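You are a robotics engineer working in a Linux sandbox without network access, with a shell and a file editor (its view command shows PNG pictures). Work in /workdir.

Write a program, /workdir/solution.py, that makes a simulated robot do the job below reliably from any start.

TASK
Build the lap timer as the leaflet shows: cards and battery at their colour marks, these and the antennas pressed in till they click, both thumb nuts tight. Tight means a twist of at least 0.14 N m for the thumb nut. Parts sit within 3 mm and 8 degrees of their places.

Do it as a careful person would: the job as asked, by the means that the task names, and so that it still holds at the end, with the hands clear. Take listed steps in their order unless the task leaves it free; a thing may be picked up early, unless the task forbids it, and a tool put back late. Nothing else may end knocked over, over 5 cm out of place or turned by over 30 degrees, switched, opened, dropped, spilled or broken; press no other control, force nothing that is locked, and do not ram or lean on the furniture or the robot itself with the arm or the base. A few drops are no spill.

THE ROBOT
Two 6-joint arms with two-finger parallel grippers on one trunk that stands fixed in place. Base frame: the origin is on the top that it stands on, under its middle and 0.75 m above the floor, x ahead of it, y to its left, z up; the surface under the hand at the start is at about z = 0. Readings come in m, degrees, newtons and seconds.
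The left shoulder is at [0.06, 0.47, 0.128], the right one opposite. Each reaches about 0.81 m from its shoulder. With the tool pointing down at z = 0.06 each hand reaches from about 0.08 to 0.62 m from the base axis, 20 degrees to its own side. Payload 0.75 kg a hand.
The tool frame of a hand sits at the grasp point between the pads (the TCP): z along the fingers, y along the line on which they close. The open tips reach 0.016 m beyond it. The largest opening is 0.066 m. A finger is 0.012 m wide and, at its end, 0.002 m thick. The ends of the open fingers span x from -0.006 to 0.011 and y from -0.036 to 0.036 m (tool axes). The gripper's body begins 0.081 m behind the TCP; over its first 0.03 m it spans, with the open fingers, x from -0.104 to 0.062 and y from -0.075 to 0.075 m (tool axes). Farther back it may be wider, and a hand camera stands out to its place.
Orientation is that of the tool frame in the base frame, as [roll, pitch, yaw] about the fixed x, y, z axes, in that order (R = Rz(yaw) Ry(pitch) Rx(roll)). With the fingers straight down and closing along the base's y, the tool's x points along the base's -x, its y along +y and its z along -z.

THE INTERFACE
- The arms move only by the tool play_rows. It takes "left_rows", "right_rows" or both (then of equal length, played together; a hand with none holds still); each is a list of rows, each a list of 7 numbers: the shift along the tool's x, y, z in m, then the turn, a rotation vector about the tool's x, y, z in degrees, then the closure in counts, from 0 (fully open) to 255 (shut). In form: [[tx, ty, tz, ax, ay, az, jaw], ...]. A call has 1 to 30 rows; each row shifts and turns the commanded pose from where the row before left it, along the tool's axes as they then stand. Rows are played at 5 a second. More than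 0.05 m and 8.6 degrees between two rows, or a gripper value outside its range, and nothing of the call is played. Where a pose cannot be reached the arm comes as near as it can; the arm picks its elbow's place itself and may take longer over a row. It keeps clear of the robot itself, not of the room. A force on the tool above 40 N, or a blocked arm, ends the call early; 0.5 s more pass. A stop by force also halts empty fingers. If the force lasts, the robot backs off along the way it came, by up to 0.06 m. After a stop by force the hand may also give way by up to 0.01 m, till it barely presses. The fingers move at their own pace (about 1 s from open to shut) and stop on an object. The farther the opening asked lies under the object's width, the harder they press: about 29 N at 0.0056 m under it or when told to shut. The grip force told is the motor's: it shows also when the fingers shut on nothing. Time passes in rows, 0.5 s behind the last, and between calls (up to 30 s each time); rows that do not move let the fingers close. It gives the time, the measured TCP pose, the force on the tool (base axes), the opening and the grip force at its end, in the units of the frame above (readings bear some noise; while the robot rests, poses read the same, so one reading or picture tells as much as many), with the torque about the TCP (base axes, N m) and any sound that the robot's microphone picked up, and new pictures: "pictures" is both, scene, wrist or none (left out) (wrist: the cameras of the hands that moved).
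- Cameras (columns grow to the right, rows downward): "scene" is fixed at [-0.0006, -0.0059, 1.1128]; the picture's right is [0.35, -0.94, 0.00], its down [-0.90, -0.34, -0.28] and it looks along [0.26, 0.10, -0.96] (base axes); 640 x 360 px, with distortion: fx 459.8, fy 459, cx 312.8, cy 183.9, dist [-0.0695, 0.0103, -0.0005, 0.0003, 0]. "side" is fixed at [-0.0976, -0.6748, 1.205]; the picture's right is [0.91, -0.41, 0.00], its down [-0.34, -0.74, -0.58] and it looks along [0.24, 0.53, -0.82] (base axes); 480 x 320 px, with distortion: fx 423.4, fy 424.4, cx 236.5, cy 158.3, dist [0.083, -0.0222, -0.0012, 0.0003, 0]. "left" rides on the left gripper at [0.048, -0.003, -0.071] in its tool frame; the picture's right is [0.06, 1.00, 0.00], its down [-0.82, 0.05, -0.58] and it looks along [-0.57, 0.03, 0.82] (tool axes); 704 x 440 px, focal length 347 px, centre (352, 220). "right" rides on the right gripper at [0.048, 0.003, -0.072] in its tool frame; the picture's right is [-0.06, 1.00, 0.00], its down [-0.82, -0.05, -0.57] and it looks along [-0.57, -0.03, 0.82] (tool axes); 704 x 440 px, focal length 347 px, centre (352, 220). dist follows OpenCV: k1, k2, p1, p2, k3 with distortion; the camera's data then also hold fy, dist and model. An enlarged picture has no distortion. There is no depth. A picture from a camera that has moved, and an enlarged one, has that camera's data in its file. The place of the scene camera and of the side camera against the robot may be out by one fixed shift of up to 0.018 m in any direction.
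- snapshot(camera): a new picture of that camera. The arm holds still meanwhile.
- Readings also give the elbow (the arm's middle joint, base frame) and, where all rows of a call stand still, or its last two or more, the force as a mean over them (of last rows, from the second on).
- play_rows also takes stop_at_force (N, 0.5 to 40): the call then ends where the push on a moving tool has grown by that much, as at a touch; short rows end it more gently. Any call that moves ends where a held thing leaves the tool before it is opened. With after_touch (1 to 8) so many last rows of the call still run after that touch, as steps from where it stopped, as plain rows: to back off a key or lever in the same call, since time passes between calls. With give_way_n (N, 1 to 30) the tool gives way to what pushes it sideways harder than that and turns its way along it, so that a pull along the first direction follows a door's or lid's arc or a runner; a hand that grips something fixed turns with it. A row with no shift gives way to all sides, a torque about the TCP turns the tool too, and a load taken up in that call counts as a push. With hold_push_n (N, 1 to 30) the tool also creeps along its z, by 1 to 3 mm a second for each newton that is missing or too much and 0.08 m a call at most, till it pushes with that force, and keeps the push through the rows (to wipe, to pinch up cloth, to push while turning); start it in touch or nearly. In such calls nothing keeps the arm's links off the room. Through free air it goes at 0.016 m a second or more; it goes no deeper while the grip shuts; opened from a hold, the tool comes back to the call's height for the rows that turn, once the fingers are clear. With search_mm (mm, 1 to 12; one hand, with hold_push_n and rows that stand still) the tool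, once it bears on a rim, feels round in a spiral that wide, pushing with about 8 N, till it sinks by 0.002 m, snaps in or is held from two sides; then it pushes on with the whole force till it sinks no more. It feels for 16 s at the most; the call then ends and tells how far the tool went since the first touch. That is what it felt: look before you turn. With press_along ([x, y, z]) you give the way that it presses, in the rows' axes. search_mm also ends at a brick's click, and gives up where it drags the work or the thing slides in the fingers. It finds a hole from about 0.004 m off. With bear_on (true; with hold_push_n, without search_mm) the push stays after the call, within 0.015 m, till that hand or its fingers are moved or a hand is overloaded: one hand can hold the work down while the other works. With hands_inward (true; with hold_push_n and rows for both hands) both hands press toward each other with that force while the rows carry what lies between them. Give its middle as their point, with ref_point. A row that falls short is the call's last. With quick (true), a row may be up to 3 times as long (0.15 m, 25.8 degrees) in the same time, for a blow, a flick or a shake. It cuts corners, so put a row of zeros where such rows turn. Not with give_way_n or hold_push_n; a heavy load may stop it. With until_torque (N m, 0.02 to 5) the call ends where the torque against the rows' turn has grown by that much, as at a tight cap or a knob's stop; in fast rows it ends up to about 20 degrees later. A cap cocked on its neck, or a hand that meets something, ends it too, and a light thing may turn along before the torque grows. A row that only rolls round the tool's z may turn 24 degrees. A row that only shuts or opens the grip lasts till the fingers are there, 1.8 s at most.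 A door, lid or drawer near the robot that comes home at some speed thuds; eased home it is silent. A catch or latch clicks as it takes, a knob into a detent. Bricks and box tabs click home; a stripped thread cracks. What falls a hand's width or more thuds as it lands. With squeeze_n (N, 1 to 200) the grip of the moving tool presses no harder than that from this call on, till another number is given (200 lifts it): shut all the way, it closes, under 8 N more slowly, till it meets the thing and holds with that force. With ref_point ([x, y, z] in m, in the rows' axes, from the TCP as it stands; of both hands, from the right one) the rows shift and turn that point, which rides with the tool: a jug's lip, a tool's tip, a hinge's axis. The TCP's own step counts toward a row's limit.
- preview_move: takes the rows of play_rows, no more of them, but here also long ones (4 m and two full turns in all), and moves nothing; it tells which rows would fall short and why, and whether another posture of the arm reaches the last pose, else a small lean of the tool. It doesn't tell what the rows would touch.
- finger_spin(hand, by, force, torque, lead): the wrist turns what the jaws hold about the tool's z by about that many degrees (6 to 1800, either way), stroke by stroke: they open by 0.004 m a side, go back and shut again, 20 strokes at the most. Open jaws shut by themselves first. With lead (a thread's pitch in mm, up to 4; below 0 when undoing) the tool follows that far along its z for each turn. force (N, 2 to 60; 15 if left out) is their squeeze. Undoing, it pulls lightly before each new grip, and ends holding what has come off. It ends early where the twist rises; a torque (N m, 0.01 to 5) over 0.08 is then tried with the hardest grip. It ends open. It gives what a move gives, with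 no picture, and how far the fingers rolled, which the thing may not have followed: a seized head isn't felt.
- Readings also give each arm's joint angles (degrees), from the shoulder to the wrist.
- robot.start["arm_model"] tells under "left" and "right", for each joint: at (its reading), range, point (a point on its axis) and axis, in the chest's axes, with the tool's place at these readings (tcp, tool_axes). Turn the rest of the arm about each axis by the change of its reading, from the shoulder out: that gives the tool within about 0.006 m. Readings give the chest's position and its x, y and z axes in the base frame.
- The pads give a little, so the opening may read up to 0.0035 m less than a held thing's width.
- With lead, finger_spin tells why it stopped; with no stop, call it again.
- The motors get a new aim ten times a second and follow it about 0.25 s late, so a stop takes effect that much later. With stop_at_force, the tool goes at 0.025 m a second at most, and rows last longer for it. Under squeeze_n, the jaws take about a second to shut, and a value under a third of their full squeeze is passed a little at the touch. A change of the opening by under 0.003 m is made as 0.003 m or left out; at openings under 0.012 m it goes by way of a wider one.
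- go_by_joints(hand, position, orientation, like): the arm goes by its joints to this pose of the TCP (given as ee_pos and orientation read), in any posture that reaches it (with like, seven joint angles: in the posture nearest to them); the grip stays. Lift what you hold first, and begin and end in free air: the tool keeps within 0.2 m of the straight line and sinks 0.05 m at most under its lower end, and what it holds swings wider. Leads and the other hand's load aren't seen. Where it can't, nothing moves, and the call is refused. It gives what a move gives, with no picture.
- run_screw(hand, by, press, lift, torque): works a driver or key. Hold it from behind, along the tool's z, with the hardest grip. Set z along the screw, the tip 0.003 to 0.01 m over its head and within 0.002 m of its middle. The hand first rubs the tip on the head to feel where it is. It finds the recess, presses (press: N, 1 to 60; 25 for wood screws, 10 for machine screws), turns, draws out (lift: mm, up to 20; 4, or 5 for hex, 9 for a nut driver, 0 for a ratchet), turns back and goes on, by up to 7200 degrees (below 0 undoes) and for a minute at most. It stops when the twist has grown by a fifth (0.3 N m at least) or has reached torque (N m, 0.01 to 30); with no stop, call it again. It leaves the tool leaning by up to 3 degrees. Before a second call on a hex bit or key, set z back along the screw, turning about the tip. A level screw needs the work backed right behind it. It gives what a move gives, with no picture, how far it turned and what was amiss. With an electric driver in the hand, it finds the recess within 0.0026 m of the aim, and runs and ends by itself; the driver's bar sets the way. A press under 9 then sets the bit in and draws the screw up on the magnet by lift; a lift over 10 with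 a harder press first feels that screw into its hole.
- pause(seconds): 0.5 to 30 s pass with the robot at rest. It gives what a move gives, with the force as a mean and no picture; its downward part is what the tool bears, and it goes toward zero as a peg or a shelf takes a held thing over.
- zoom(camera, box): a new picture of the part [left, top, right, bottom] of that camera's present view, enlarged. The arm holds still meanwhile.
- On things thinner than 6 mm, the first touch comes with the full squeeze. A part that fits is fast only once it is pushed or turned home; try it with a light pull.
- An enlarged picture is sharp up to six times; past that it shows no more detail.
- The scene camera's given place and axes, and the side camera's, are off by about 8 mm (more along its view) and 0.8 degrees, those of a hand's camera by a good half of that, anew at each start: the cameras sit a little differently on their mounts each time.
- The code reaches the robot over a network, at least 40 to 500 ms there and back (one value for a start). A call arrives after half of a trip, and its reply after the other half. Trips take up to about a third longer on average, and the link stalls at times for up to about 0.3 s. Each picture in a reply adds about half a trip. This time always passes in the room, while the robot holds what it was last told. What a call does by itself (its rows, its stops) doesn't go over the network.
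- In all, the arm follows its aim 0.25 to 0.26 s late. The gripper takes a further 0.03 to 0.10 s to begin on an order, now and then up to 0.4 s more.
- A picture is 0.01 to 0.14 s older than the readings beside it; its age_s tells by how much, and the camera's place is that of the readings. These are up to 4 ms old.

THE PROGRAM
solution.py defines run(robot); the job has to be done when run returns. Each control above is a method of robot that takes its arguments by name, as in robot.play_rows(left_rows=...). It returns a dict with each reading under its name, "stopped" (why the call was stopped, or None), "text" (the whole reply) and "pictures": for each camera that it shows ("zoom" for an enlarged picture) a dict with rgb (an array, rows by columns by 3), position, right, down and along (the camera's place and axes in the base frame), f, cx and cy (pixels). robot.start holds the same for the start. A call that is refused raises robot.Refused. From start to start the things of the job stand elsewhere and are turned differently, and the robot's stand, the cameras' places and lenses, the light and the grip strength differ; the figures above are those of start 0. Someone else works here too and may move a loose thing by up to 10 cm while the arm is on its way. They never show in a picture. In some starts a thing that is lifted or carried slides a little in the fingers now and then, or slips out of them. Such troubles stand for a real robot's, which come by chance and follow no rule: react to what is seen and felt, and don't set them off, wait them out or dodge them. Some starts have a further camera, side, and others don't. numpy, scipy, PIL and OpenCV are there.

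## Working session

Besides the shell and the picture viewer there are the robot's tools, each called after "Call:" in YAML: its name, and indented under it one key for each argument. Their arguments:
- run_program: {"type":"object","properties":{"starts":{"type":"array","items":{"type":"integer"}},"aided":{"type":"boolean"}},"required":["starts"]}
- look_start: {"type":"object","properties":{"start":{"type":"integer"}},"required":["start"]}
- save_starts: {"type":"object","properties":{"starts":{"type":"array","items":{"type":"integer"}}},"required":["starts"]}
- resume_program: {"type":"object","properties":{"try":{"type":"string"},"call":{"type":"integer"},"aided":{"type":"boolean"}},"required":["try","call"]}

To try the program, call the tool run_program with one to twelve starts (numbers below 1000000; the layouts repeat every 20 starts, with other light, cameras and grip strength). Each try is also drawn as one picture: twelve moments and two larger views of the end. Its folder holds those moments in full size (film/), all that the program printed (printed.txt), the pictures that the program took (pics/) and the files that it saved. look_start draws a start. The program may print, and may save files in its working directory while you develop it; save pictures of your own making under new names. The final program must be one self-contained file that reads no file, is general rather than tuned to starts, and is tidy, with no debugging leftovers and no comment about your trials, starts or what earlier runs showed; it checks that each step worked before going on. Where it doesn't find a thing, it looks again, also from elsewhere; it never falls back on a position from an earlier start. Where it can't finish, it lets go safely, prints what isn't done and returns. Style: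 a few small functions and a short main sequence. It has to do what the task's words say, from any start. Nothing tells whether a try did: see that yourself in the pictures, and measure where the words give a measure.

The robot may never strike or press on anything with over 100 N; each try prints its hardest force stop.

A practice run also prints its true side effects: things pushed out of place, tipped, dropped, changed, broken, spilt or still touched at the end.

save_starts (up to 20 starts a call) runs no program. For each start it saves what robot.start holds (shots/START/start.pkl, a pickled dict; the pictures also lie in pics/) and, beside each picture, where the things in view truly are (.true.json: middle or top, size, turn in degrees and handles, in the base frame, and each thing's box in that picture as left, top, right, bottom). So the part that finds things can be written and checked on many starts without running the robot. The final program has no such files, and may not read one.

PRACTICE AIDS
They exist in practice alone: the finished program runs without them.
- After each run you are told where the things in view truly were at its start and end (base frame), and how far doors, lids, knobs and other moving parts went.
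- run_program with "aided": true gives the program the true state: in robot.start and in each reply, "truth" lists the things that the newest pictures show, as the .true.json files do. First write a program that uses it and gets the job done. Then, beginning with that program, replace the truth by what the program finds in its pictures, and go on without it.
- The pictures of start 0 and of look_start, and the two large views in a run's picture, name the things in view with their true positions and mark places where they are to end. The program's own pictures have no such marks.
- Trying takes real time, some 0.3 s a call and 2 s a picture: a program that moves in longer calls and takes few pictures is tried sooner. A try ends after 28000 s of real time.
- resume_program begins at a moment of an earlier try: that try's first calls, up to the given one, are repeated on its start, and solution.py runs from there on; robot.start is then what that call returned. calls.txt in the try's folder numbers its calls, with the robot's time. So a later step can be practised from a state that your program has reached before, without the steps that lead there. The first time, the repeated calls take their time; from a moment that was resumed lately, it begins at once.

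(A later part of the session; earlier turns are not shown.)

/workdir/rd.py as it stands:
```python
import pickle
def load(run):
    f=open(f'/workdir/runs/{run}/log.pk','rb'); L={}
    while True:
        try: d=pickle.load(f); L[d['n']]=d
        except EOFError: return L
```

Call:
run_program:
  starts: [201,202,203,204,205,209,212,213,214,219]
  aided: true

```text
start 201: the program ran to its end; ended at 1616 s after 1206 calls; force stops 1, the hardest at 46 N; side effects: none; picture: runs/028_start201/film.png
truly, at the start (base frame, m): timer base middle [0.346, -0.08, 0.031], turned -90.0 degrees; timer cover middle [0.352, 0.191, 0.02], turned -81.0 degrees; receiver card middle [0.227, 0.197, 0.025], turned 173.0 degrees; receiver card middle [0.236, 0.273, 0.025], turned 173.0 degrees; receiver card middle [0.223, 0.16, 0.026], turned 174.0 degrees; receiver card middle [0.231, 0.235, 0.025], turned 174.0 degrees; timer battery middle [0.218, -0.051, 0.011], turned -99.0 degrees; thumb nut middle [0.223, -0.144, 0.007], turned 5.0 degrees; thumb nut middle [0.212, -0.239, 0.007], turned -21.0 degrees; antenna middle [0.383, -0.266, 0.043], turned -169.0 degrees; antenna middle [0.392, -0.314, 0.043], turned -169.0 degrees; antenna middle [0.401, -0.361, 0.043], turned -169.0 degrees; antenna middle [0.411, -0.408, 0.043], turned -169.0 degrees; card holder middle [0.23, 0.194, 0.007], turned -96.0 degrees; antenna holder middle [0.397, -0.337, 0.007], turned -79.0 degrees; leaflet middle [0.61, 0.002, 0.133], turned -88.0 degrees
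truly, at the end (base frame, m): timer base middle [0.334, -0.082, 0.031], turned -93.0 degrees; timer cover middle [0.315, -0.082, 0.036], turned 87.0 degrees; receiver card middle [0.318, -0.001, 0.029], turned 177.0 degrees; receiver card middle [0.317, -0.037, 0.029], turned 177.0 degrees; receiver card middle [0.315, -0.073, 0.029], turned 177.0 degrees; receiver card middle [0.313, -0.109, 0.029], turned 178.0 degrees; timer battery middle [0.312, -0.153, 0.03], turned 177.0 degrees; thumb nut middle [0.32, 0.031, 0.061], turned -125.0 degrees; thumb nut middle [0.309, -0.193, 0.062], turned 127.0 degrees; antenna middle [0.372, -0.057, 0.045], turned -132.0 degrees; antenna middle [0.367, -0.165, 0.045], turned -83.0 degrees; antenna middle [0.369, -0.111, 0.045], turned 143.0 degrees; antenna middle [0.375, -0.003, 0.045], turned 170.0 degrees; cracked boom middle [0.268, 0.591, 0.024], turned -82.0 degrees; antenna holder middle [0.393, -0.339, 0.007], turned -79.0 degrees; card holder middle [0.221, 0.197, 0.007], turned -96.0 degrees
cover: the hand did not get round the cover
cover: stopped (left hand): the force on the tool passed its limit at 46 N (the readings are from after the stop); the commanded pose is now the measured one

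start 202: the program ran to its end; ended at 1208 s after 971 calls; force stops 0; side effects: none; picture: runs/028_start202/film.png
truly, at the start (base frame, m): timer base middle [0.287, -0.029, 0.031], turned -36.0 degrees; timer cover middle [0.482, 0.321, 0.02], turned -119.0 degrees; receiver card middle [0.325, 0.235, 0.026], turned -175.0 degrees; receiver card middle [0.318, 0.311, 0.025], turned -175.0 degrees; receiver card middle [0.328, 0.197, 0.026], turned -175.0 degrees; receiver card middle [0.321, 0.273, 0.025], turned -175.0 degrees; timer battery middle [0.213, 0.152, 0.011], turned 75.0 degrees; thumb nut middle [0.239, -0.239, 0.007], turned 128.0 degrees; thumb nut middle [0.317, -0.358, 0.007], turned -115.0 degrees; antenna middle [0.392, -0.203, 0.043], turned -166.0 degrees; antenna middle [0.404, -0.25, 0.043], turned -166.0 degrees; antenna middle [0.416, -0.296, 0.043], turned -166.0 degrees; antenna middle [0.428, -0.343, 0.043], turned -166.0 degrees; card holder middle [0.328, 0.232, 0.007], turned -85.0 degrees; antenna holder middle [0.41, -0.273, 0.007], turned -76.0 degrees; leaflet middle [0.587, -0.067, 0.133], turned -94.0 degrees
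truly, at the end (base frame, m): timer base middle [0.285, -0.028, 0.031], turned -41.0 degrees; timer cover middle [0.273, -0.042, 0.036], turned 139.0 degrees; receiver card middle [0.212, 0.01, 0.029], turned -130.0 degrees; receiver card middle [0.239, -0.013, 0.029], turned -131.0 degrees; receiver card middle [0.294, -0.06, 0.029], turned -131.0 degrees; timer battery middle [0.327, -0.089, 0.029], turned -131.0 degrees; thumb nut middle [0.357, -0.115, 0.062], turned -143.0 degrees; thumb nut middle [0.188, 0.031, 0.061], turned -115.0 degrees; antenna middle [0.371, -0.053, 0.045], turned -166.0 degrees; antenna middle [0.33, -0.017, 0.045], turned -155.0 degrees; antenna middle [0.289, 0.018, 0.045], turned 144.0 degrees; antenna middle [0.248, 0.053, 0.045], turned -103.0 degrees; cracked boom middle [0.268, 0.641, 0.024], turned -82.0 degrees; card holder middle [0.32, 0.234, 0.007], turned -84.0 degrees; antenna holder middle [0.406, -0.275, 0.007], turned -76.0 degrees

start 203: the program ran to its end; ended at 1463 s after 1151 calls; force stops 0; side effects: none; picture: runs/028_start203/film.png
truly, at the start (base frame, m): timer base middle [0.227, 0.052, 0.031], turned -23.0 degrees; timer cover middle [0.365, 0.319, 0.02], turned -96.0 degrees; receiver card middle [0.256, 0.305, 0.025], turned 179.0 degrees; receiver card middle [0.257, 0.381, 0.025], turned 179.0 degrees; receiver card middle [0.256, 0.268, 0.026], turned 180.0 degrees; receiver card middle [0.257, 0.344, 0.025], turned 180.0 degrees; timer battery middle [0.192, 0.219, 0.011], turned 57.0 degrees; thumb nut middle [0.265, -0.119, 0.007], turned 42.0 degrees; thumb nut middle [0.124, -0.131, 0.007], turned -134.0 degrees; antenna middle [0.378, -0.151, 0.043],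 turned 161.0 degrees; antenna middle [0.362, -0.197, 0.043], turned 161.0 degrees; antenna middle [0.346, -0.242, 0.043], turned 161.0 degrees; antenna middle [0.331, -0.287, 0.043], turned 161.0 degrees; leaflet middle [0.547, 0.031, 0.133], turned -96.0 degrees; antenna holder middle [0.354, -0.219, 0.007], turned -109.0 degrees; card holder middle [0.259, 0.302, 0.007], turned -90.0 degrees
truly, at the end (base frame, m): timer base middle [0.227, 0.059, 0.031], turned -30.0 degrees; timer cover middle [0.218, 0.043, 0.036], turned -30.0 degrees; receiver card middle [0.148, 0.083, 0.029], turned -120.0 degrees; receiver card middle [0.179, 0.064, 0.029], turned -120.0 degrees; receiver card middle [0.211, 0.046, 0.03], turned -120.0 degrees; receiver card middle [0.242, 0.028, 0.029], turned -120.0 degrees; timer battery middle [0.28, 0.006, 0.029], turned -120.0 degrees; thumb nut middle [0.314, -0.014, 0.062], turned -179.0 degrees; thumb nut middle [0.121, 0.098, 0.061], turned 106.0 degrees; antenna middle [0.316, 0.05, 0.045], turned -19.0 degrees; antenna middle [0.269, 0.077, 0.045], turned 2.0 degrees; antenna middle [0.176, 0.131, 0.045], turned -48.0 degrees; antenna middle [0.222, 0.104, 0.045], turned 105.0 degrees; card holder middle [0.252, 0.304, 0.007], turned -90.0 degrees; cracked boom middle [0.218, 0.691, 0.024], turned -82.0 degrees; antenna holder middle [0.351, -0.222, 0.007], turned -109.0 degrees
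yellow card: the yellow card does not go in

start 204: the program ran to its end; ended at 452 s after 268 calls; force stops 0; side effects: none; picture: runs/028_start204/film.png
truly, at the start (base frame, m): timer base middle [0.312, -0.144, 0.031], turned 177.0 degrees; timer cover middle [0.554, 0.164, 0.02], turned 16.0 degrees; receiver card middle [0.309, 0.168, 0.026], turned 177.0 degrees; receiver card middle [0.313, 0.244, 0.025], turned 176.0 degrees; receiver card middle [0.307, 0.13, 0.026], turned 177.0 degrees; receiver card middle [0.311, 0.206, 0.025], turned 176.0 degrees; timer battery middle [0.284, 0.028, 0.011], turned 126.0 degrees; thumb nut middle [0.272, -0.312, 0.007], turned -16.0 degrees; thumb nut middle [0.237, -0.366, 0.007], turned 162.0 degrees; antenna middle [0.418, -0.267, 0.043], turned 175.0 degrees; antenna middle [0.414, -0.314, 0.043], turned 175.0 degrees; antenna middle [0.409, -0.362, 0.043], turned 175.0 degrees; antenna middle [0.405, -0.41, 0.043], turned 175.0 degrees; card holder middle [0.312, 0.164, 0.007], turned -93.0 degrees; leaflet middle [0.579, -0.159, 0.133], turned -93.0 degrees; antenna holder middle [0.411, -0.338, 0.007], turned -95.0 degrees
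truly, at the end (base frame, m): timer base middle [0.312, -0.144, 0.031], turned 177.0 degrees; timer cover middle [0.554, 0.164, 0.02], turned 16.0 degrees; receiver card middle [0.393, -0.13, 0.031], turned 87.0 degrees; receiver card middle [0.357, -0.127, 0.03], turned 87.0 degrees; receiver card middle [0.321, -0.126, 0.03], turned -93.0 degrees; receiver card middle [0.135, 0.318, 0.004], turned 130.0 degrees; timer battery middle [0.284, 0.028, 0.011], turned 126.0 degrees; thumb nut middle [0.272, -0.312, 0.007], turned -16.0 degrees; thumb nut middle [0.237, -0.366, 0.007], turned 162.0 degrees; antenna middle [0.418, -0.267, 0.043], turned 175.0 degrees; antenna middle [0.414, -0.314, 0.043], turned 175.0 degrees; antenna middle [0.409, -0.362, 0.043], turned 175.0 degrees; antenna middle [0.405, -0.41, 0.043], turned 175.0 degrees; cracked boom middle [0.268, 0.591, 0.024], turned -82.0 degrees; antenna holder middle [0.411, -0.338, 0.007], turned -95.0 degrees; boom middle [0.293, 0.801, 0.024], turned -120.0 degrees
orange card: a pose is out of reach
orange card: the orange card cannot be brought to its place
orange card: the orange card cannot be brought to its place
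orange card: the orange card cannot be brought to its place
orange card: the orange card cannot be brought to its place
orange card: the orange card cannot be brought to its place
the orange card cannot be brought to its place
Not done: orange card, battery, cover, thumb nut 1, thumb nut 2, antenna 1, antenna 2, antenna 3, antenna 4

start 205: the program ran to its end; ended at 1591 s after 997 calls; force stops 0; side effects: none; picture: runs/028_start205/film.png
truly, at the start (base frame, m): timer base middle [0.256, -0.035, 0.031], turned 178.0 degrees; timer cover middle [0.349, 0.295, 0.02], turned 92.0 degrees; receiver card middle [0.233, 0.2, 0.025], turned 171.0 degrees; receiver card middle [0.244, 0.275, 0.025], turned 171.0 degrees; receiver card middle [0.227, 0.163, 0.026], turned 172.0 degrees; receiver card middle [0.238, 0.238, 0.025], turned 172.0 degrees; timer battery middle [0.039, 0.131, 0.011], turned -3.0 degrees; thumb nut middle [0.197, -0.139, 0.007], turned -5.0 degrees; thumb nut middle [0.108, -0.193, 0.007], turned -7.0 degrees; antenna middle [0.366, -0.177, 0.043], turned 171.0 degrees; antenna middle [0.359, -0.224, 0.043], turned 171.0 degrees; antenna middle [0.351, -0.272, 0.043], turned 171.0 degrees; antenna middle [0.344, -0.319, 0.043], turned 171.0 degrees; leaflet middle [0.528, -0.055, 0.133], turned -93.0 degrees; antenna holder middle [0.355, -0.248, 0.007], turned -99.0 degrees; card holder middle [0.235, 0.196, 0.007], turned -98.0 degrees
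truly, at the end (base frame, m): timer base middle [0.255, -0.047, 0.031], turned 175.0 degrees; timer cover middle [0.256, -0.029, 0.036], turned 175.0 degrees; receiver card middle [0.337, -0.034, 0.029], turned -95.0 degrees; receiver card middle [0.301, -0.031, 0.029], turned -94.0 degrees; receiver card middle [0.265, -0.029, 0.029], turned -95.0 degrees; receiver card middle [0.229, -0.026, 0.029], turned -94.0 degrees; timer battery middle [0.185, -0.022, 0.03], turned 85.0 degrees; thumb nut middle [0.368, -0.037, 0.061], turned -157.0 degrees; thumb nut middle [0.145, -0.019, 0.062], turned 123.0 degrees; antenna middle [0.172, -0.077, 0.045], turned -142.0 degrees; antenna middle [0.225, -0.082, 0.045], turned 102.0 degrees; antenna middle [0.279, -0.086, 0.045], turned 177.0 degrees; antenna middle [0.333, -0.09, 0.045], turned -172.0 degrees; cracked boom middle [0.218, 0.691, 0.024], turned -82.0 degrees; card holder middle [0.227, 0.2, 0.007], turned -98.0 degrees; antenna holder middle [0.35, -0.252, 0.007], turned -100.0 degrees

start 209: the program ran to its end; ended at 1374 s after 896 calls; force stops 0; side effects: none; picture: runs/028_start209/film.png
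truly, at the start (base frame, m): timer base middle [0.296, -0.13, 0.031], turned -90.0 degrees; timer cover middle [0.054, 0.194, 0.02], turned -70.0 degrees; receiver card middle [0.26, 0.162, 0.026], turned -171.0 degrees; receiver card middle [0.248, 0.237, 0.025], turned -171.0 degrees; receiver card middle [0.266, 0.125, 0.026], turned -171.0 degrees; receiver card middle [0.254, 0.2, 0.025], turned -171.0 degrees; timer battery middle [0.17, -0.014, 0.011], turned 37.0 degrees; thumb nut middle [0.133, -0.148, 0.007], turned 21.0 degrees; thumb nut middle [0.155, -0.377, 0.007], turned -102.0 degrees; antenna middle [0.297, -0.327, 0.043], turned -166.0 degrees; antenna middle [0.308, -0.374, 0.043], turned -166.0 degrees; antenna middle [0.319, -0.421, 0.043], turned -166.0 degrees; antenna middle [0.331, -0.467, 0.043], turned -166.0 degrees; antenna holder middle [0.314, -0.397, 0.007], turned -76.0 degrees; cracked boom middle [0.218, 0.541, 0.024], turned -82.0 degrees; leaflet middle [0.533, -0.189, 0.133], turned -100.0 degrees
truly, at the end (base frame, m): timer base middle [0.293, -0.131, 0.031], turned -89.0 degrees; timer cover middle [0.275, -0.132, 0.036], turned -89.0 degrees; receiver card middle [0.272, -0.051, 0.029], turned 2.0 degrees; receiver card middle [0.273, -0.087, 0.029], turned -178.0 degrees; receiver card middle [0.273, -0.123, 0.029], turned -178.0 degrees; receiver card middle [0.274, -0.159, 0.029], turned -179.0 degrees; timer battery middle [0.276, -0.203, 0.03], turned -179.0 degrees; thumb nut middle [0.271, -0.019, 0.061], turned -175.0 degrees; thumb nut middle [0.155, -0.377, 0.007], turned -102.0 degrees; antenna middle [0.297, -0.327, 0.043], turned -166.0 degrees; antenna middle [0.308, -0.374, 0.043], turned -166.0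 degrees; antenna middle [0.319, -0.421, 0.043], turned -166.0 degrees; antenna middle [0.331, -0.467, 0.043], turned -166.0 degrees; cracked boom middle [0.218, 0.541, 0.024], turned -82.0 degrees; antenna holder middle [0.314, -0.397, 0.007], turned -76.0 degrees; boom middle [0.243, 0.751, 0.024], turned -120.0 degrees
red card: a pose is out of reach
cover: the cover is not where it was
thumb nut 2: the hand did not get round the thumb nut 2
thumb nut 2: stopped (right hand): the arm was blocked (hand on the robot's body); the commanded pose is now the measured one
thumb nut 2: stopped (right hand): the arm was blocked (hand on the robot's body); the commanded pose is now the measured one
thumb nut 2: the hand did not get round the thumb nut 2
thumb nut 2: stopped (right hand): the arm was blocked (hand on the robot's body); the commanded pose is now the measured one
thumb nut 2: stopped (right hand): the arm was blocked (hand on the robot's body); the commanded pose is now the measured one
stopped (right hand): the arm was blocked (hand on the robot's body); the commanded pose is now the measured one
Not done: thumb nut 2, antenna 1, antenna 2, antenna 3, antenna 4

start 212: the program ran to its end; ended at 547 s after 299 calls; force stops 0; side effects: none; picture: runs/028_start212/film.png
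truly, at the start (base frame, m): timer base middle [0.206, -0.163, 0.031], turned -176.0 degrees; timer cover middle [0.327, 0.357, 0.02], turned -172.0 degrees; receiver card middle [0.268, 0.176, 0.026], turned 171.0 degrees; receiver card middle [0.28, 0.251, 0.025], turned 171.0 degrees; receiver card middle [0.262, 0.139, 0.026], turned 171.0 degrees; receiver card middle [0.274, 0.214, 0.025], turned 171.0 degrees; timer battery middle [0.144, 0.035, 0.011], turned 85.0 degrees; thumb nut middle [0.246, -0.328, 0.007], turned -136.0 degrees; thumb nut middle [0.158, -0.391, 0.007], turned 58.0 degrees; antenna middle [0.332, -0.268, 0.043], turned 180.0 degrees; antenna middle [0.332, -0.316, 0.043], turned 180.0 degrees; antenna middle [0.332, -0.364, 0.043], turned 180.0 degrees; antenna middle [0.332, -0.412, 0.043], turned 180.0 degrees; antenna holder middle [0.332, -0.34, 0.007], turned -90.0 degrees; cracked boom middle [0.218, 0.591, 0.024], turned -82.0 degrees; card holder middle [0.271, 0.172, 0.007], turned -99.0 degrees
truly, at the end (base frame, m): timer base middle [0.206, -0.163, 0.031], turned -176.0 degrees; timer cover middle [0.327, 0.357, 0.02], turned -172.0 degrees; receiver card middle [0.285, -0.138, 0.03], turned 94.0 degrees; receiver card middle [0.249, -0.14, 0.029], turned 94.0 degrees; receiver card middle [0.157, 0.312, 0.004], turned 132.0 degrees; receiver card middle [0.272, 0.217, 0.025], turned 171.0 degrees; timer battery middle [0.144, 0.035, 0.011], turned 85.0 degrees; thumb nut middle [0.246, -0.328, 0.007], turned -136.0 degrees; thumb nut middle [0.158, -0.391, 0.007], turned 58.0 degrees; antenna middle [0.332, -0.268, 0.043], turned 180.0 degrees; antenna middle [0.332, -0.316, 0.043], turned 180.0 degrees; antenna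 middle [0.332, -0.364, 0.043], turned 180.0 degrees; antenna middle [0.332, -0.412, 0.043], turned 180.0 degrees; cracked boom middle [0.218, 0.591, 0.024], turned -82.0 degrees; antenna holder middle [0.332, -0.34, 0.007], turned -90.0 degrees; card holder middle [0.268, 0.175, 0.007], turned -99.0 degrees
blue card: there is no view of the base
blue card: the blue card cannot be brought to its place
blue card: the blue card cannot be brought to its place
blue card: the blue card cannot be brought to its place
blue card: the blue card cannot be brought to its place
blue card: the blue card cannot be brought to its place
the blue card cannot be brought to its place
the blue card is not where it was
Not done: blue card, orange card, battery, cover, thumb nut 1, thumb nut 2, antenna 1, antenna 2, antenna 3, antenna 4

start 213: the program ran to its end; ended at 917 s after 664 calls; force stops 0; side effects: none; picture: runs/028_start213/film.png
truly, at the start (base frame, m): timer base middle [0.201, 0.006, 0.031], turned 179.0 degrees; timer cover middle [0.452, 0.186, 0.02], turned 9.0 degrees; receiver card middle [0.206, 0.224, 0.025], turned 179.0 degrees; receiver card middle [0.206, 0.3, 0.025], turned 179.0 degrees; receiver card middle [0.205, 0.186, 0.026], turned 180.0 degrees; receiver card middle [0.206, 0.262, 0.025], turned 180.0 degrees; timer battery middle [0.266, 0.169, 0.011], turned -91.0 degrees; thumb nut middle [0.163, -0.284, 0.007], turned 98.0 degrees; thumb nut middle [0.054, -0.201, 0.007], turned -6.0 degrees; antenna middle [0.246, -0.132, 0.043], turned -177.0 degrees; antenna middle [0.248, -0.18, 0.043], turned -177.0 degrees; antenna middle [0.25, -0.228, 0.043], turned -177.0 degrees; antenna middle [0.252, -0.276, 0.043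], turned -177.0 degrees; card holder middle [0.209, 0.22, 0.007], turned -90.0 degrees; antenna holder middle [0.249, -0.204, 0.007], turned -87.0 degrees; leaflet middle [0.499, -0.135, 0.133], turned -94.0 degrees
truly, at the end (base frame, m): timer base middle [0.205, 0.019, 0.031], turned -179.0 degrees; timer cover middle [0.204, 0.037, 0.036], turned 1.0 degrees; receiver card middle [0.284, 0.039, 0.029], turned -89.0 degrees; receiver card middle [0.248, 0.038, 0.029], turned -89.0 degrees; receiver card middle [0.212, 0.038, 0.029], turned -90.0 degrees; receiver card middle [0.176, 0.038, 0.029], turned -89.0 degrees; timer battery middle [0.132, 0.037, 0.029], turned 91.0 degrees; thumb nut middle [0.316, 0.039, 0.061], turned -15.0 degrees; thumb nut middle [0.092, 0.036, 0.066], turned 19.0 degrees; antenna middle [0.246, -0.132, 0.043], turned -177.0 degrees; antenna middle [0.248, -0.18, 0.043], turned -177.0 degrees; antenna middle [0.25, -0.228, 0.043], turned -177.0 degrees; antenna middle [0.252, -0.276, 0.043], turned -177.0 degrees; cracked boom middle [0.168, 0.591, 0.024], turned -82.0 degrees; card holder middle [0.202, 0.223, 0.007], turned -90.0 degrees; antenna holder middle [0.249, -0.204, 0.007], turned -87.0 degrees
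thumb nut 2: no hand has room to turn the thumb nut 2
thumb nut 2: no hand has room to turn the thumb nut 2
thumb nut 2: no hand has room to turn the thumb nut 2
thumb nut 2: no hand has room to turn the thumb nut 2
thumb nut 2: no hand has room to turn the thumb nut 2
thumb nut 2: no hand has room to turn the thumb nut 2
no hand has room to turn the thumb nut 2
Not done: thumb nut 2, antenna 1, antenna 2, antenna 3, antenna 4

start 214: the program ran to its end; ended at 1521 s after 1170 calls; force stops 0; side effects: none; picture: runs/028_start214/film.png
truly, at the start (base frame, m): timer base middle [0.145, -0.15, 0.031], turned 92.0 degrees; timer cover middle [0.427, 0.329, 0.02], turned -79.0 degrees; receiver card middle [0.143, 0.209, 0.025], turned 165.0 degrees; receiver card middle [0.162, 0.283, 0.025], turned 165.0 degrees; receiver card middle [0.134, 0.173, 0.026], turned 166.0 degrees; receiver card middle [0.152, 0.246, 0.025], turned 166.0 degrees; timer battery middle [0.272, 0.056, 0.011], turned 169.0 degrees; thumb nut middle [0.241, -0.232, 0.007], turned -25.0 degrees; thumb nut middle [0.278, -0.162, 0.007], turned -173.0 degrees; antenna middle [0.332, -0.218, 0.043], turned 180.0 degrees; antenna middle [0.332, -0.266, 0.043], turned 180.0 degrees; antenna middle [0.332, -0.314, 0.043], turned 180.0 degrees; antenna middle [0.332, -0.362, 0.043], turned 180.0 degrees; leaflet middle [0.478, -0.093, 0.133], turned -89.0 degrees; antenna holder middle [0.332, -0.29, 0.007], turned -90.0 degrees; card holder middle [0.145, 0.205, 0.007], turned -104.0 degrees
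truly, at the end (base frame, m): timer base middle [0.138, -0.153, 0.031], turned 90.0 degrees; timer cover middle [0.157, -0.153, 0.035], turned 90.0 degrees; receiver card middle [0.157, -0.234, 0.03], turned 180.0 degrees; receiver card middle [0.157, -0.198, 0.029], turned 0.0 degrees; receiver card middle [0.157, -0.162, 0.029], turned 180.0 degrees; receiver card middle [0.158, -0.126, 0.029], turned 0.0 degrees; timer battery middle [0.158, -0.082, 0.029], turned 0.0 degrees; thumb nut middle [0.157, -0.266, 0.062], turned 101.0 degrees; thumb nut middle [0.158, -0.042, 0.061], turned 170.0 degrees; antenna middle [0.102, -0.072, 0.045], turned 154.0 degrees; antenna middle [0.102, -0.126, 0.045], turned -130.0 degrees; antenna middle [0.101, -0.18, 0.045], turned -117.0 degrees; antenna middle [0.101, -0.234, 0.045], turned -130.0 degrees; cracked boom middle [0.218, 0.641, 0.024], turned -82.0 degrees; antenna holder middle [0.329, -0.292, 0.007], turned -90.0 degrees; card holder middle [0.143, 0.208, 0.007], turned -104.0 degrees
thumb nut 1: the thumb nut 1 is not where it was
antenna 1: the antenna 1 does not go in

start 219: the program ran to its end; ended at 1865 s after 1111 calls; force stops 0; side effects: none; picture: runs/028_start219/film.png
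truly, at the start (base frame, m): timer base middle [0.321, -0.101, 0.031], turned -164.0 degrees; timer cover middle [0.523, 0.127, 0.02], turned -3.0 degrees; receiver card middle [0.265, 0.18, 0.026], turned 171.0 degrees; receiver card middle [0.277, 0.254, 0.025], turned 170.0 degrees; receiver card middle [0.258, 0.142, 0.026], turned 171.0 degrees; receiver card middle [0.271, 0.217, 0.025], turned 171.0 degrees; timer battery middle [0.152, -0.066, 0.011], turned 113.0 degrees; thumb nut middle [0.263, -0.282, 0.007], turned -57.0 degrees; thumb nut middle [0.168, -0.401, 0.007], turned -121.0 degrees; antenna middle [0.358, -0.253, 0.043], turned -162.0 degrees; antenna middle [0.372, -0.299, 0.043], turned -162.0 degrees; antenna middle [0.387, -0.344, 0.043], turned -162.0 degrees; antenna middle [0.402, -0.39, 0.043], turned -162.0 degrees; antenna holder middle [0.38, -0.321, 0.007], turned -72.0 degrees; card holder middle [0.267, 0.176, 0.007], turned -99.0 degrees; leaflet middle [0.609, -0.221, 0.133], turned -93.0 degrees
truly, at the end (base frame, m): timer base middle [0.322, -0.102, 0.031], turned -164.0 degrees; timer cover middle [0.316, -0.083, 0.036], turned -164.0 degrees; receiver card middle [0.393, -0.061, 0.03], turned 106.0 degrees; receiver card middle [0.359, -0.071, 0.029], turned -74.0 degrees; receiver card middle [0.324, -0.081, 0.029], turned -74.0 degrees; receiver card middle [0.289, -0.091, 0.029], turned -74.0 degrees; timer battery middle [0.247, -0.103, 0.029], turned 106.0 degrees; thumb nut middle [0.424, -0.052, 0.061], turned -119.0 degrees; thumb nut middle [0.168, -0.401, 0.007], turned -121.0 degrees; antenna middle [0.358, -0.253, 0.043], turned -162.0 degrees; antenna middle [0.372, -0.299, 0.043], turned -162.0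 degrees; antenna middle [0.387, -0.344, 0.043], turned -162.0 degrees; antenna middle [0.402, -0.39, 0.043], turned -162.0 degrees; cracked boom middle [0.268, 0.541, 0.024], turned -82.0 degrees; antenna holder middle [0.38, -0.321, 0.007], turned -72.0 degrees; boom middle [0.293, 0.751, 0.024], turned -120.0 degrees
thumb nut 1: the hand did not get round the thumb nut 1
thumb nut 1: the hand did not get round the thumb nut 1
thumb nut 1: the hand did not get round the thumb nut 1
thumb nut 2: the hand did not get round the thumb nut 2
thumb nut 2: stopped (right hand): the arm was blocked (hand on the robot's body); the commanded pose is now the measured one
thumb nut 2: the hand did not get round the thumb nut 2
thumb nut 2: the hand did not get round the thumb nut 2
thumb nut 2: the hand did not get round the thumb nut 2
thumb nut 2: the hand did not get round the thumb nut 2
the hand did not get round the thumb nut 2
Not done: thumb nut 2, antenna 1, antenna 2, antenna 3, antenna 4
```

```bash
cd /workdir && python3 lg.py 028
```

```text
028_start201 SURV SURV 
  57 red card left w34 tilt0 p8:4.1(0.5,-0.2) p12:3.0 SNAP p16:-0.3 
  97 yellow card left w34 tilt0 p8:3.2(0.3,-0.1) SNAP p12:-0.7 
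  137 blue card left w34 tilt15 p8:6.0(0.3,0.8) p8:6.3(0.5,1.2) p8:6.0(0.2,1.9) p8:6.3(0.4,-1.4) p8:6.4(2.2,0.4) p8:6.5(-0.1,-3.0) p8:6.3(1.9,1.6) p8:6.0(-1.8,-1.2) p8:6.8(3.0,-0.9) p8:2.9(-0.1,-0.7) SNAP p12:-0.4 
  335 orange card left w34 tilt15 p8:10.0(1.5,1.6) p8:6.8(1.6,-0.3) p8:9.6(2.1,2.5) p8:7.1(1.8,-0.5) p8:6.7(3.2,0.5) p8:3.5(-0.9,-0.3) SNAP p12:-0.4 
  456 battery left w44 tilt0 HAND p8:3.3(0.1,0.4) p12:0.9 SNAP p16:0.6 
  513 cover left w58 tilt15 <534 FAILED the hand did not get round the cover> SURV 
  548 cover left w58 tilt15 [stopped (left hand): the force on the tool passed its limit at 46 N (t] <563 FAILED stopped (left hand): the force on the tool passed its limit at 46 N (the > SURV 
  577 cover left w58 tilt15 p4:2.7(-2.0,-1.4) released -0.8 0.1 -0.2 tilt 0.5 
  621 thumb nut 1 right w20 tilt0 p4:4.1(0.1,0.0) released 0.4 0.4 2.7 tilt 0.2 TIGH . . . . . . . s.08:42T s.145:40F s.08:5T s.145:14T s.25:40F s.25:40F s.25:40F 
  841 thumb nut 2 right w20 tilt0 p4:3.5(-0.4,0.0) released 1.2 0.0 2.9 tilt 1.6 TIGH . . . . . . s.08:171T s.145:7T s.25:39F s.25:39F s.25:40F 
  1049 antenna 1 right w18 tilt0 p8:2.2(0.5,-1.0) p12:2.0 SNAP p16:1.1 
  1092 antenna 2 right w18 tilt0 p8:0.7(0.6,-1.0) p12:0.6 p16:0.4 SNAP p20:-0.5 
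  1127 antenna 3 right w18 tilt0 p8:0.7(0.7,-1.6) p12:0.4 SNAP p16:-0.4 
  1165 antenna 4 right w18 tilt0 p8:0.9(1.0,-0.5) p12:0.7 p16:0.4 SNAP p20:-0.6 END 1206 t1616 lands 158
028_start202 SURV SURV 
  60 red card left w34 tilt0 p8:2.8(-0.1,0.2) SNAP p12:-0.4 
  95 yellow card left w34 tilt0 p8:1.7(0.1,0.2) SNAP p12:-0.5 
  133 blue card left w34 tilt0 SNAP p8:0.9(0.1,0.1) 
  174 orange card left w34 tilt0 p8:1.6(0.9,0.4) SNAP p12:-0.6 
  214 battery left w44 tilt0 HAND p8:2.1(0.1,-0.4) SNAP p12:0.0 
  273 cover left w58 tilt0 p4:1.8(-1.1,1.0) released -0.2 0.9 -0.2 tilt 0.3 
  319 thumb nut 1 right w20 tilt0 p4:5.8(-1.1,-0.3) p4:3.8(0.4,-0.5) released 0.2 -0.6 2.9 tilt 0.8 TIGH . . . . . . . s.08:38T s.145:8T s.25:40F s.25:40F s.25:40F 
  563 thumb nut 2 right w20 tilt0 p4:5.9(-0.1,-0.2) p4:3.8(-0.1,-0.7) released -0.6 -1.6 3.0 tilt 0.4 TIGH . . . . . . s.08:51T s.145:35T s.25:40F s.25:39F s.25:40F 
  790 antenna 1 right w18 tilt0 p8:1.0(1.3,-1.2) p12:0.9 SNAP p16:0.1 
  832 antenna 2 right w18 tilt0 p8:1.1(-0.9,-1.2) p12:1.0 p16:0.9 SNAP p20:0.0 
  870 antenna 3 right w18 tilt0 p8:1.5(0.2,-1.3) p12:1.4 p16:1.3 p20:1.2 SNAP p24:-1.0 
  912 antenna 4 right w18 tilt0 p8:7.8(-2.4,0.9) p8:1.6(0.1,-1.9) p12:1.5 SNAP p16:0.4 END 971 t1208 lands 124
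028_start203 SURV SURV 
  59 red card left w34 tilt0 p8:2.2(0.0,0.2) SNAP p12:0.4 
  98 yellow card left w34 tilt0 p8:6.3(0.8,-0.1) p8:7.2(0.3,-0.9) p8:5.7(0.4,0.6) p8:7.5(-0.3,-2.3) p8:6.8(2.0,0.1) p8:6.8(-2.0,-0.2) p8:6.6(2.0,1.5) p8:6.6(-1.3,-2.0) p8:10.9(1.5,-2.7) p8:7.4(-1.7,1.2) <256 FAILED the yellow card does not go in> SURV p8:5.1(0.1,-0.2) p12:2.8 SNAP p16:-0.3 
  286 blue card left w34 tilt0 p8:2.9(0.7,0.0) SNAP p12:0.3 
  324 orange card left w34 tilt0 p8:7.6(0.3,-1.0) p8:4.2(0.6,0.1) SNAP p12:0.1 
  380 battery left w44 tilt0 HAND note refused note refused p8:2.4(-0.3,-0.1) SNAP p12:-0.5 
  437 cover left w58 tilt0 p4:3.2(-1.0,1.3) released 0.2 0.6 -0.3 tilt 0.1 
  485 thumb nut 1 right w20 tilt0 p4:4.7(0.2,-0.0) released 0.5 -0.5 3.9 tilt 0.7 TIGH . . . . . . . . . . . . s.08:122T s.145:10T s.25:39F s.25:40F s.25:40F 
  746 thumb nut 2 right w20 tilt0 p4:3.7(0.6,-0.1) released -0.2 -1.3 3.5 tilt 0.6 TIGH . . . . . . s.08:51T s.145:40F s.08:9T s.145:10T s.25:39F s.25:40F s.25:40F 
  993 antenna 1 right w18 tilt15 BAD1012cover0/8 p8:0.1(-0.3,-1.5) p12:-0.6 SNAP p16:-1.5 
  1030 antenna 2 right w18 tilt15 p8:1.7(0.1,-0.1) SNAP p12:0.8 
  1067 antenna 3 right w18 tilt15 p8:1.2(-0.1,-1.2) p12:1.2 p16:1.0 SNAP p20:0.3 
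  1110 antenna 4 right w18 tilt15 p8:2.6(0.1,-0.1) SNAP p12:1.7 END 1149 t1463 lands 145
028_start204 SURV SURV 
  60 red card right w34 tilt30 note refused p8:3.1(-0.3,0.0) SNAP p12:0.7 
  105 yellow card left w9 tilt30 note refused SNAP p8:0.9(0.0,-0.2) 
  145 blue card right w34 tilt30 p8:3.2(0.1,0.1) SNAP p12:-0.3 
  186 orange card left w9 tilt15 note refused <206 FAILED a pose is out of reach> SURV <219 FAILED the orange card cannot be brought to its place> SURV <228 FAILED the orange card cannot be brought to its place> SURV <237 FAILED the orange card cannot be brought to its place> SURV <246 FAILED the orange card cannot be brought to its place> SURV <255 FAILED the orange card cannot be brought to its place> GIVE SET_ released 159.0 -427.4 -6.6 tilt 9.8 END 265 t452 lands 21
028_start205 SURV SURV 
  75 red card left w34 tilt0 SNAP p8:-0.6(0.9,-0.4) 
  110 yellow card left w34 tilt0 p8:3.3(1.5,-0.0) SNAP p12:-0.3 
  146 blue card left w34 tilt0 p8:3.7(-0.3,0.1) SNAP p12:-0.6 
  183 orange card left w34 tilt0 p8:3.8(-0.4,-0.1) SNAP p12:-0.4 
  225 battery left w44 tilt15 HAND p8:2.2(0.3,-0.6) SNAP p12:-0.3 
  299 cover left w58 tilt0 p4:1.1(0.4,-1.1) released 0.1 0.4 0.0 tilt 0.3 
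  341 thumb nut 1 right w20 tilt0 p4:3.3(0.2,-0.3) released 0.7 0.4 3.0 tilt 0.8 TIGH . . . . . . . s.08:50T s.145:3T s.25:39F s.25:39F s.25:39F 
  573 thumb nut 2 right w20 tilt0 p4:3.2(0.7,0.2) released -0.0 1.1 3.3 tilt 1.4 TIGH . . . . . . . . s.08:48T s.145:34T s.25:39F s.25:40F s.25:40F 
  824 antenna 1 right w18 tilt0 p8:1.1(0.1,1.2) p12:1.0 p16:0.9 p20:0.7 SNAP p24:-0.6 
  867 antenna 2 right w18 tilt0 p8:1.1(0.1,0.5) p12:1.1 p16:0.9 SNAP p20:0.1 
  908 antenna 3 right w18 tilt0 p8:2.9(0.6,0.4) p12:2.6 SNAP p16:1.5 
  955 antenna 4 right w18 tilt0 p8:1.9(-0.1,0.3) p12:1.7 p16:1.5 SNAP p20:0.5 END 997 t1590 lands 128
028_start209 SURV SURV 
  61 red card left w34 tilt0 <81 FAILED a pose is out of reach> SURV p8:3.9(0.6,0.0) p12:2.1 SNAP p16:0.0 
  120 yellow card left w34 tilt15 p8:9.6(1.7,0.7) p8:6.5(0.8,-0.2) p8:6.3(1.0,2.8) p8:3.5(0.5,-0.5) SNAP p12:-0.5 
  202 blue card left w34 tilt15 p8:8.8(2.2,-0.7) p8:7.2(1.1,0.3) p8:9.4(2.0,0.9) p8:7.4(1.2,-0.5) p8:7.4(2.3,0.8) p8:3.7(-1.5,-0.4) SNAP p12:-0.3 
  329 orange card left w34 tilt30 p8:3.6(0.3,-0.7) SNAP p12:-1.2 
  365 battery left w44 tilt0 HAND note refused note refused note refused note refused note refused p8:5.0(0.2,0.5) p12:4.5 p16:1.7 p20:1.7 p24:1.6 SNAP p28:1.3 
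  432 cover left w58 tilt15 BAD438cover29/261 <438 FAILED the cover is not where it was> SURV 
  452 cover left w58 tilt15 p4:5.7(-1.6,-0.2) released -0.4 0.9 -0.4 tilt 0.1 
  499 thumb nut 1 right w20 tilt0 p4:4.5(-0.0,-0.2) released 1.1 -0.8 3.7 tilt 0.9 TIGH . . . . . . . s.08:88T s.145:12T s.25:40F s.25:40F s.25:40F 
  711 thumb nut 2 right w20 tilt15 note refused note refused note refused note refused note refused note refused note refused note refused note refused note refused note refused note refused note refused note refused <736 FAILED the hand did not get round the thumb nut 2> SURV 
  750 thumb nut 2 right w20 tilt30 [stopped (right hand): the arm was blocked (hand on the robot's body); ] <757 FAILED stopped (right hand): the arm was blocked (hand on the robot's body); the> SURV 
  771 thumb nut 2 right w20 tilt0 note refused [stopped (right hand): the arm was blocked (hand on the robot's body); ] <776 FAILED stopped (right hand): the arm was blocked (hand on the robot's body); the> SURV 
  789 thumb nut 2 right w20 tilt15 note refused note refused note refused note refused note refused note refused note refused note refused note refused note refused note refused note refused note refused note refused <813 FAILED the hand did not get round the thumb nut 2> SURV 
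  827 thumb nut 2 right w20 tilt30 [stopped (right hand): the arm was blocked (hand on the robot's body); ] <836 FAILED stopped (right hand): the arm was blocked (hand on the robot's body); the> SURV 
  850 thumb nut 2 right w20 tilt30 [stopped (right hand): the arm was blocked (hand on the robot's body); ] <857 FAILED stopped (right hand): the arm was blocked (hand on the robot's body); the> GIVE END 862 t1374 lands 98
028_start212 SURV SURV 
  58 red card right w34 tilt30 p8:4.1(0.6,-0.3) SNAP p12:1.1 
  95 yellow card left w9 tilt15 note refused p8:3.1(0.2,-0.5) SNAP p12:-0.3 
  138 blue card left w9 tilt15 p8:7.5(-0.4,0.7) p8:11.9(-0.8,2.1) p8:8.9(0.4,3.3) p8:5.2(0.5,-2.9) <236 FAILED there is no view of the base> SURV <251 FAILED the blue card cannot be brought to its place> SURV <260 FAILED the blue card cannot be brought to its place> SURV <269 FAILED the blue card cannot be brought to its place> SURV <278 FAILED the blue card cannot be brought to its place> SURV <287 FAILED the blue card cannot be brought to its place> GIVE SET_ BAD296part8/94 <296 FAILED the blue card is not where it was> END 298 t547 lands 28
028_start213 SURV SURV 
  58 red card left w34 tilt0 p8:2.2(-0.4,-0.3) SNAP p12:-0.2 
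  94 yellow card left w34 tilt0 p8:2.2(0.7,-0.6) SNAP p12:-0.4 
  126 blue card left w34 tilt0 p8:3.0(0.3,-0.1) SNAP p12:-0.1 
  160 orange card left w34 tilt0 p8:2.9(-0.7,-0.1) SNAP p12:-0.6 
  198 battery left w44 tilt0 HAND p8:4.5(-0.2,-0.2) p12:2.3 SNAP p16:-1.7 
  258 cover left w58 tilt0 p4:2.4(0.6,-1.5) released -0.3 0.9 0.1 tilt 0.5 
  300 thumb nut 1 right w20 tilt0 BAD320base26/67 p4:3.1(-0.0,1.0) released 0.1 0.4 2.0 tilt 0.7 TIGH . . . . . s.08:274T s.145:40F . s.08:41T s.145:22T s.25:40F s.25:40F s.25:40F 
  545 thumb nut 2 right w20 tilt15 p4:2.9(-1.4,0.8) released -0.5 0.2 1.9 tilt 0.7 TIGH MAKE SURV TIGH MAKE <619 FAILED no hand has room to turn the thumb nut 2> SURV TIGH MAKE <628 FAILED no hand has room to turn the thumb nut 2> SURV TIGH MAKE <637 FAILED no hand has room to turn the thumb nut 2> SURV TIGH MAKE <646 FAILED no hand has room to turn the thumb nut 2> SURV TIGH MAKE <655 FAILED no hand has room to turn the thumb nut 2> SURV TIGH MAKE <664 FAILED no hand has room to turn the thumb nut 2> GIVE END 664 t779 lands 70
028_start214 SURV SURV 
  65 red card right w34 tilt30 p8:4.4(0.1,0.0) p12:3.7 p16:3.4 p20:1.6 SNAP p24:0.1 
  106 yellow card left w34 tilt30 SNAP p8:-0.4(-0.4,0.1) 
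  146 blue card left w34 tilt15 p8:3.0(0.4,-0.0) p12:2.7 SNAP p16:-1.0 
  186 orange card left w34 tilt15 p8:2.5(-0.5,0.3) SNAP p12:-0.3 
  228 battery left w44 tilt0 HAND p8:3.4(0.0,-0.5) p12:1.6 SNAP p16:-0.1 
  298 cover left w58 tilt15 p4:7.6(1.2,1.0) released 0.5 -0.3 -0.2 tilt 0.1 
  345 thumb nut 1 right w20 tilt0 BAD352part0/83 <352 FAILED the thumb nut 1 is not where it was> SURV 
  365 thumb nut 1 right w20 tilt15 BAD382base0/144 p4:3.9(0.0,-0.4) released -0.3 -0.8 1.8 tilt 0.4 TIGH . . . . . . s.08:285T s.145:16T s.25:40F s.25:40F s.25:39F 
  572 thumb nut 2 right w20 tilt15 BAD591base0/144 p4:5.1(0.3,-0.4) released 0.2 -0.6 3.2 tilt 0.4 TIGH . . . . . . s.08:280T s.145:7T s.25:40F s.25:40F s.25:40F 
  764 antenna 1 right w18 tilt0 BAD783base0/116 p8:-3.4(4.8,-2.2) p12:-7.3 p16:-8.5 p20:-8.5 p24:-8.6 p28:-8.6 p32:-8.5 p36:-8.7 BAD807base0/138 p8:-3.0(4.7,-1.8) p12:-7.1 p16:-8.6 p20:-8.6 p24:-8.7 p28:-8.7 p32:-8.7 p36:-8.9 BAD827base0/138 p8:-3.6(3.9,-1.1) p12:-8.8 p16:-9.2 p20:-9.1 p24:-9.2 p28:-9.2 p32:-9.2 p36:-9.5 BAD847base0/138 p8:-3.0(4.0,-2.6) p12:-6.7 p16:-9.3 p20:-9.6 p24:-9.7 p28:-9.6 p32:-9.7 p36:-9.8 BAD871base0/139 p8:-4.3(7.3,-1.5) p12:-7.4 p16:-9.7 p20:-9.7 p24:-9.8 p28:-9.8 p32:-9.9 p36:-10.0 BAD899base0/140 p8:-2.5(2.7,-2.4) p12:-7.5 p16:-9.1 p20:-9.4 p24:-9.4 p28:-9.5 p32:-9.5 p36:-9.7 BAD927base0/139 p8:-4.0(6.7,-0.7) p12:-7.8 p16:-9.7 p20:-9.7 p24:-9.7 p28:-9.7 p32:-9.7 p36:-10.1 BAD955base0/138 p8:-2.4(1.7,-3.9) p12:-7.8 p16:-9.7 p20:-9.8 p24:-10.0 p28:-10.0 p32:-10.0 p36:-10.1 BAD975base0/136 p8:-2.1(6.3,-4.3) p12:-8.2 p16:-10.1 p20:-10.1 p24:-10.2 p28:-10.2 p32:-10.3 p36:-10.3 BAD995base0/130 p8:-3.8(2.8,-1.4) p12:-7.6 p16:-10.2 p20:-10.2 p24:-10.3 p28:-10.4 p32:-10.5 p36:-10.3 <1013 FAILED the antenna 1 does not go in> SURV p8:1.8(-2.1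,-0.1) p12:-0.0 p16:-0.9 p20:-1.0 p24:-1.2 p28:-1.3 p32:-2.2 SNAP p36:-2.6 
  1055 antenna 2 right w18 tilt0 p8:1.0(-2.0,-0.1) p12:0.7 p16:0.5 SNAP p20:-0.2 
  1092 antenna 3 right w18 tilt0 p8:1.0(-1.7,-0.3) p12:0.8 p16:0.7 SNAP p20:-0.2 
  1129 antenna 4 right w18 tilt0 p8:1.2(-1.3,-0.2) p12:0.9 p16:0.8 SNAP p20:-0.2 END 1170 t1521 lands 135
028_start219 SURV SURV 
  63 red card right w34 tilt30 note refused p8:2.7(-0.4,0.1) SNAP p12:0.7 
  117 yellow card left w9 tilt15 SNAP p8:0.2(0.1,-0.1) 
  157 blue card left w9 tilt15 SNAP p8:0.4(-0.2,-0.0) 
  192 orange card left w9 tilt15 p8:1.4(-0.0,-0.2) SNAP p12:0.2 
  233 battery left w44 tilt0 HAND p8:5.3(0.1,-0.4) p8:6.0(0.5,-1.1) p8:7.8(-0.2,1.5) p8:5.5(0.4,-0.8) p8:4.9(0.4,-0.1) p12:2.7 SNAP p16:0.6 
  351 cover left w58 tilt0 SET_ released 159.8 -91.5 -15.4 tilt 0.4 
  385 cover right w58 tilt0 p4:3.5(1.1,0.7) released 0.1 0.1 0.2 tilt 0.2 
  427 thumb nut 1 right w20 tilt15 note refused note refused note refused note refused note refused note refused note refused note refused note refused note refused note refused note refused note refused note refused note refused note refused note refused note refused <451 FAILED the hand did not get round the thumb nut 1> SURV 
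  464 thumb nut 1 right w20 tilt30 note refused note refused note refused note refused note refused note refused note refused note refused note refused note refused note refused note refused note refused note refused note refused note refused note refused note refused note refused note refused note refused <488 FAILED the hand did not get round the thumb nut 1> SURV 
  501 thumb nut 1 right w20 tilt15 note refused note refused note refused note refused note refused note refused note refused note refused note refused note refused note refused note refused note refused note refused note refused note refused note refused <524 FAILED the hand did not get round the thumb nut 1> SURV 
  537 thumb nut 1 right w20 tilt0 p4:3.0(0.1,0.0) released 0.6 0.7 2.4 tilt 1.6 TIGH . . . . . . . s.08:46T s.145:7T s.25:40F s.25:40F s.25:39F 
  762 thumb nut 2 right w20 tilt15 note refused note refused note refused note refused note refused note refused note refused note refused note refused note refused note refused note refused <784 FAILED the hand did not get round the thumb nut 2> SURV 
  797 thumb nut 2 right w20 tilt30 note refused note refused note refused note refused note refused note refused [stopped (right hand): the arm was blocked (hand on the robot's body); ] <806 FAILED stopped (right hand): the arm was blocked (hand on the robot's body); the> SURV 
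  819 thumb nut 2 right w20 tilt15 note refused note refused note refused note refused note refused note refused note refused note refused note refused note refused note refused note refused note refused note refused note refused note refused note refused note refused note refused <842 FAILED the hand did not get round the thumb nut 2> SURV 
  855 thumb nut 2 right w20 tilt30 note refused note refused note refused note refused note refused note refused note refused note refused note refused note refused note refused note refused note refused note refused note refused note refused note refused note refused note refused note refused note refused <880 FAILED the hand did not get round the thumb nut 2> SURV 
  893 thumb nut 2 right w20 tilt30 note refused note refused note refused note refused note refused note refused note refused note refused note refused note refused note refused note refused note refused note refused note refused note refused note refused note refused note refused note refused note refused <917 FAILED the hand did not get round the thumb nut 2> SURV 
  930 thumb nut 2 right w20 tilt45 note refused note refused note refused note refused note refused note refused note refused note refused note refused note refused note refused note refused note refused note refused note refused note refused note refused note refused note refused <952 FAILED the hand did not get round the thumb nut 2> GIVE END 956 t1865 lands 122
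```

```bash
cd /workdir
python3 - <<'E'
from rd import *
import numpy as np
for run,ns in (('028_start209',range(712,722)),('028_start209',(755,756,757,775,776))):
    L=load(run)
    for n in ns:
        d=L[n]; 
        print(n,d['call'],d['right_ee_pos'],d['right_orientation'],np.delete(d['right_joint angles'],2),[l[:200] for l in d['text'].split('\n') if not l.startswith(('left','right','chest','time'))])
E
grep -h "REFUSED" runs/028_*/log.txt | cut -c1-250 | sort | uniq -c | sort -rn | head -3; sed -n '/ 711 .*TAKE/,+12p' runs/028_start209/log.txt | cut -c1-150 | uniq
```

```text
712 play_rows [0.2729, -0.0235, 0.0922] [175.6, -2.4, 7.6] [  66.3   31.9   69.6   -4.4   81.  -120.5] []
713 go_by_joints [0.2733, -0.0233, 0.1261] [175.4, -2.4, 7.1] [  66.3   31.    64.6   -4.5   87.1 -120.5] []
714 go_by_joints [0.2377, -0.1906, 0.1675] [173.5, -10.4, -39.4] [ 62.8   1.3 101.   -8.8  86.4 -76.1] []
715 go_by_joints [0.1703, -0.3697, 0.1349] [-177.4, -18.6, -86.9] [ 59.1 -29.1 137.6 -12.5  85.7 -31.9] []
716 go_by_joints [0.1699, -0.3708, 0.0752] [-178.0, -19.2, -86.2] [ 59.  -22.3 145.6 -13.2  72.1 -29.5] []
717 play_rows [0.1698, -0.3705, 0.0745] [-178.1, -19.2, -86.1] [ 59.  -22.2 145.7 -13.2  71.9 -29.5] []
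718 go_by_joints [0.1662, -0.3714, 0.0737] [-177.9, -18.4, -86.7] [ 59.4 -23.3 146.4 -12.6  71.6 -28.7] []
719 go_by_joints [0.1658, -0.3711, 0.0735] [-177.9, -18.3, -86.8] [ 59.5 -23.3 146.5 -12.5  71.5 -28.7] []
720 play_rows [0.1661, -0.3698, 0.0687] [-177.8, -17.8, -86.5] [ 59.5 -22.8 147.1 -12.5  69.9 -28.6] []
721 go_by_joints [0.1659, -0.3714, 0.0742] [-177.9, -18.4, -86.7] [ 59.5 -23.4 146.4 -12.5  71.8 -28.7] []
755 go_by_joints [0.1619, -0.3574, 0.0742] [-178.3, -33.5, -54.1] [ 80.7 -16.7 146.5 -25.2  75.6 -33.7] []
756 go_by_joints [0.1619, -0.3575, 0.0742] [-178.3, -33.5, -54.1] [ 80.8 -16.8 146.6 -25.2  75.5 -33.7] []
757 go_by_joints [0.1623, -0.3567, 0.0725] [-178.0, -33.4, -53.9] [ 80.8 -16.6 146.8 -25.5  74.8 -33.6] ['stops so far: 1', "stopped (right hand): the arm was blocked (hand on the robot's body); the commanded pose is now the measured one"]
775 play_rows [0.1699, -0.3831, 0.0837] [-175.2, 1.2, -176.0] [ 44.6 -35.5 150.   -4.7  67.9  42.5] ['stops so far: 1']
776 go_by_joints [0.1701, -0.3828, 0.0833] [-175.2, 1.2, -176.0] [ 44.7 -35.4 150.   -4.7  67.7  42.5] ['stops so far: 2', "stopped (right hand): the arm was blocked (hand on the robot's body); the commanded pose is now the measured one"]
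 711 t1070 TAKE thumb nut 2 right w20 tilt15 at 163.0 -373.6 -0.0
 717    see part 66/73   2.5 0.6 -10.1 -0.2 -1.7 -0.9 | res 0.9 -0.2 -9.6 -0.2 -1.3 -0.1
 719 note refused
 720    land -3.0 2.5 22.4
 722 note refused
 723    land 0.5 1.6 14.2
 724    see part 66/78   0.9 -0.4 -8.5 0.0 -2.2 0.1 | res 0.9 -0.2 -8.0 0.1 -1.7 0.0
 724 note refused
 725 note refused
 726 note refused
 727 note refused
 728    land 0.2 6.9 38.4
 728 note refused
```

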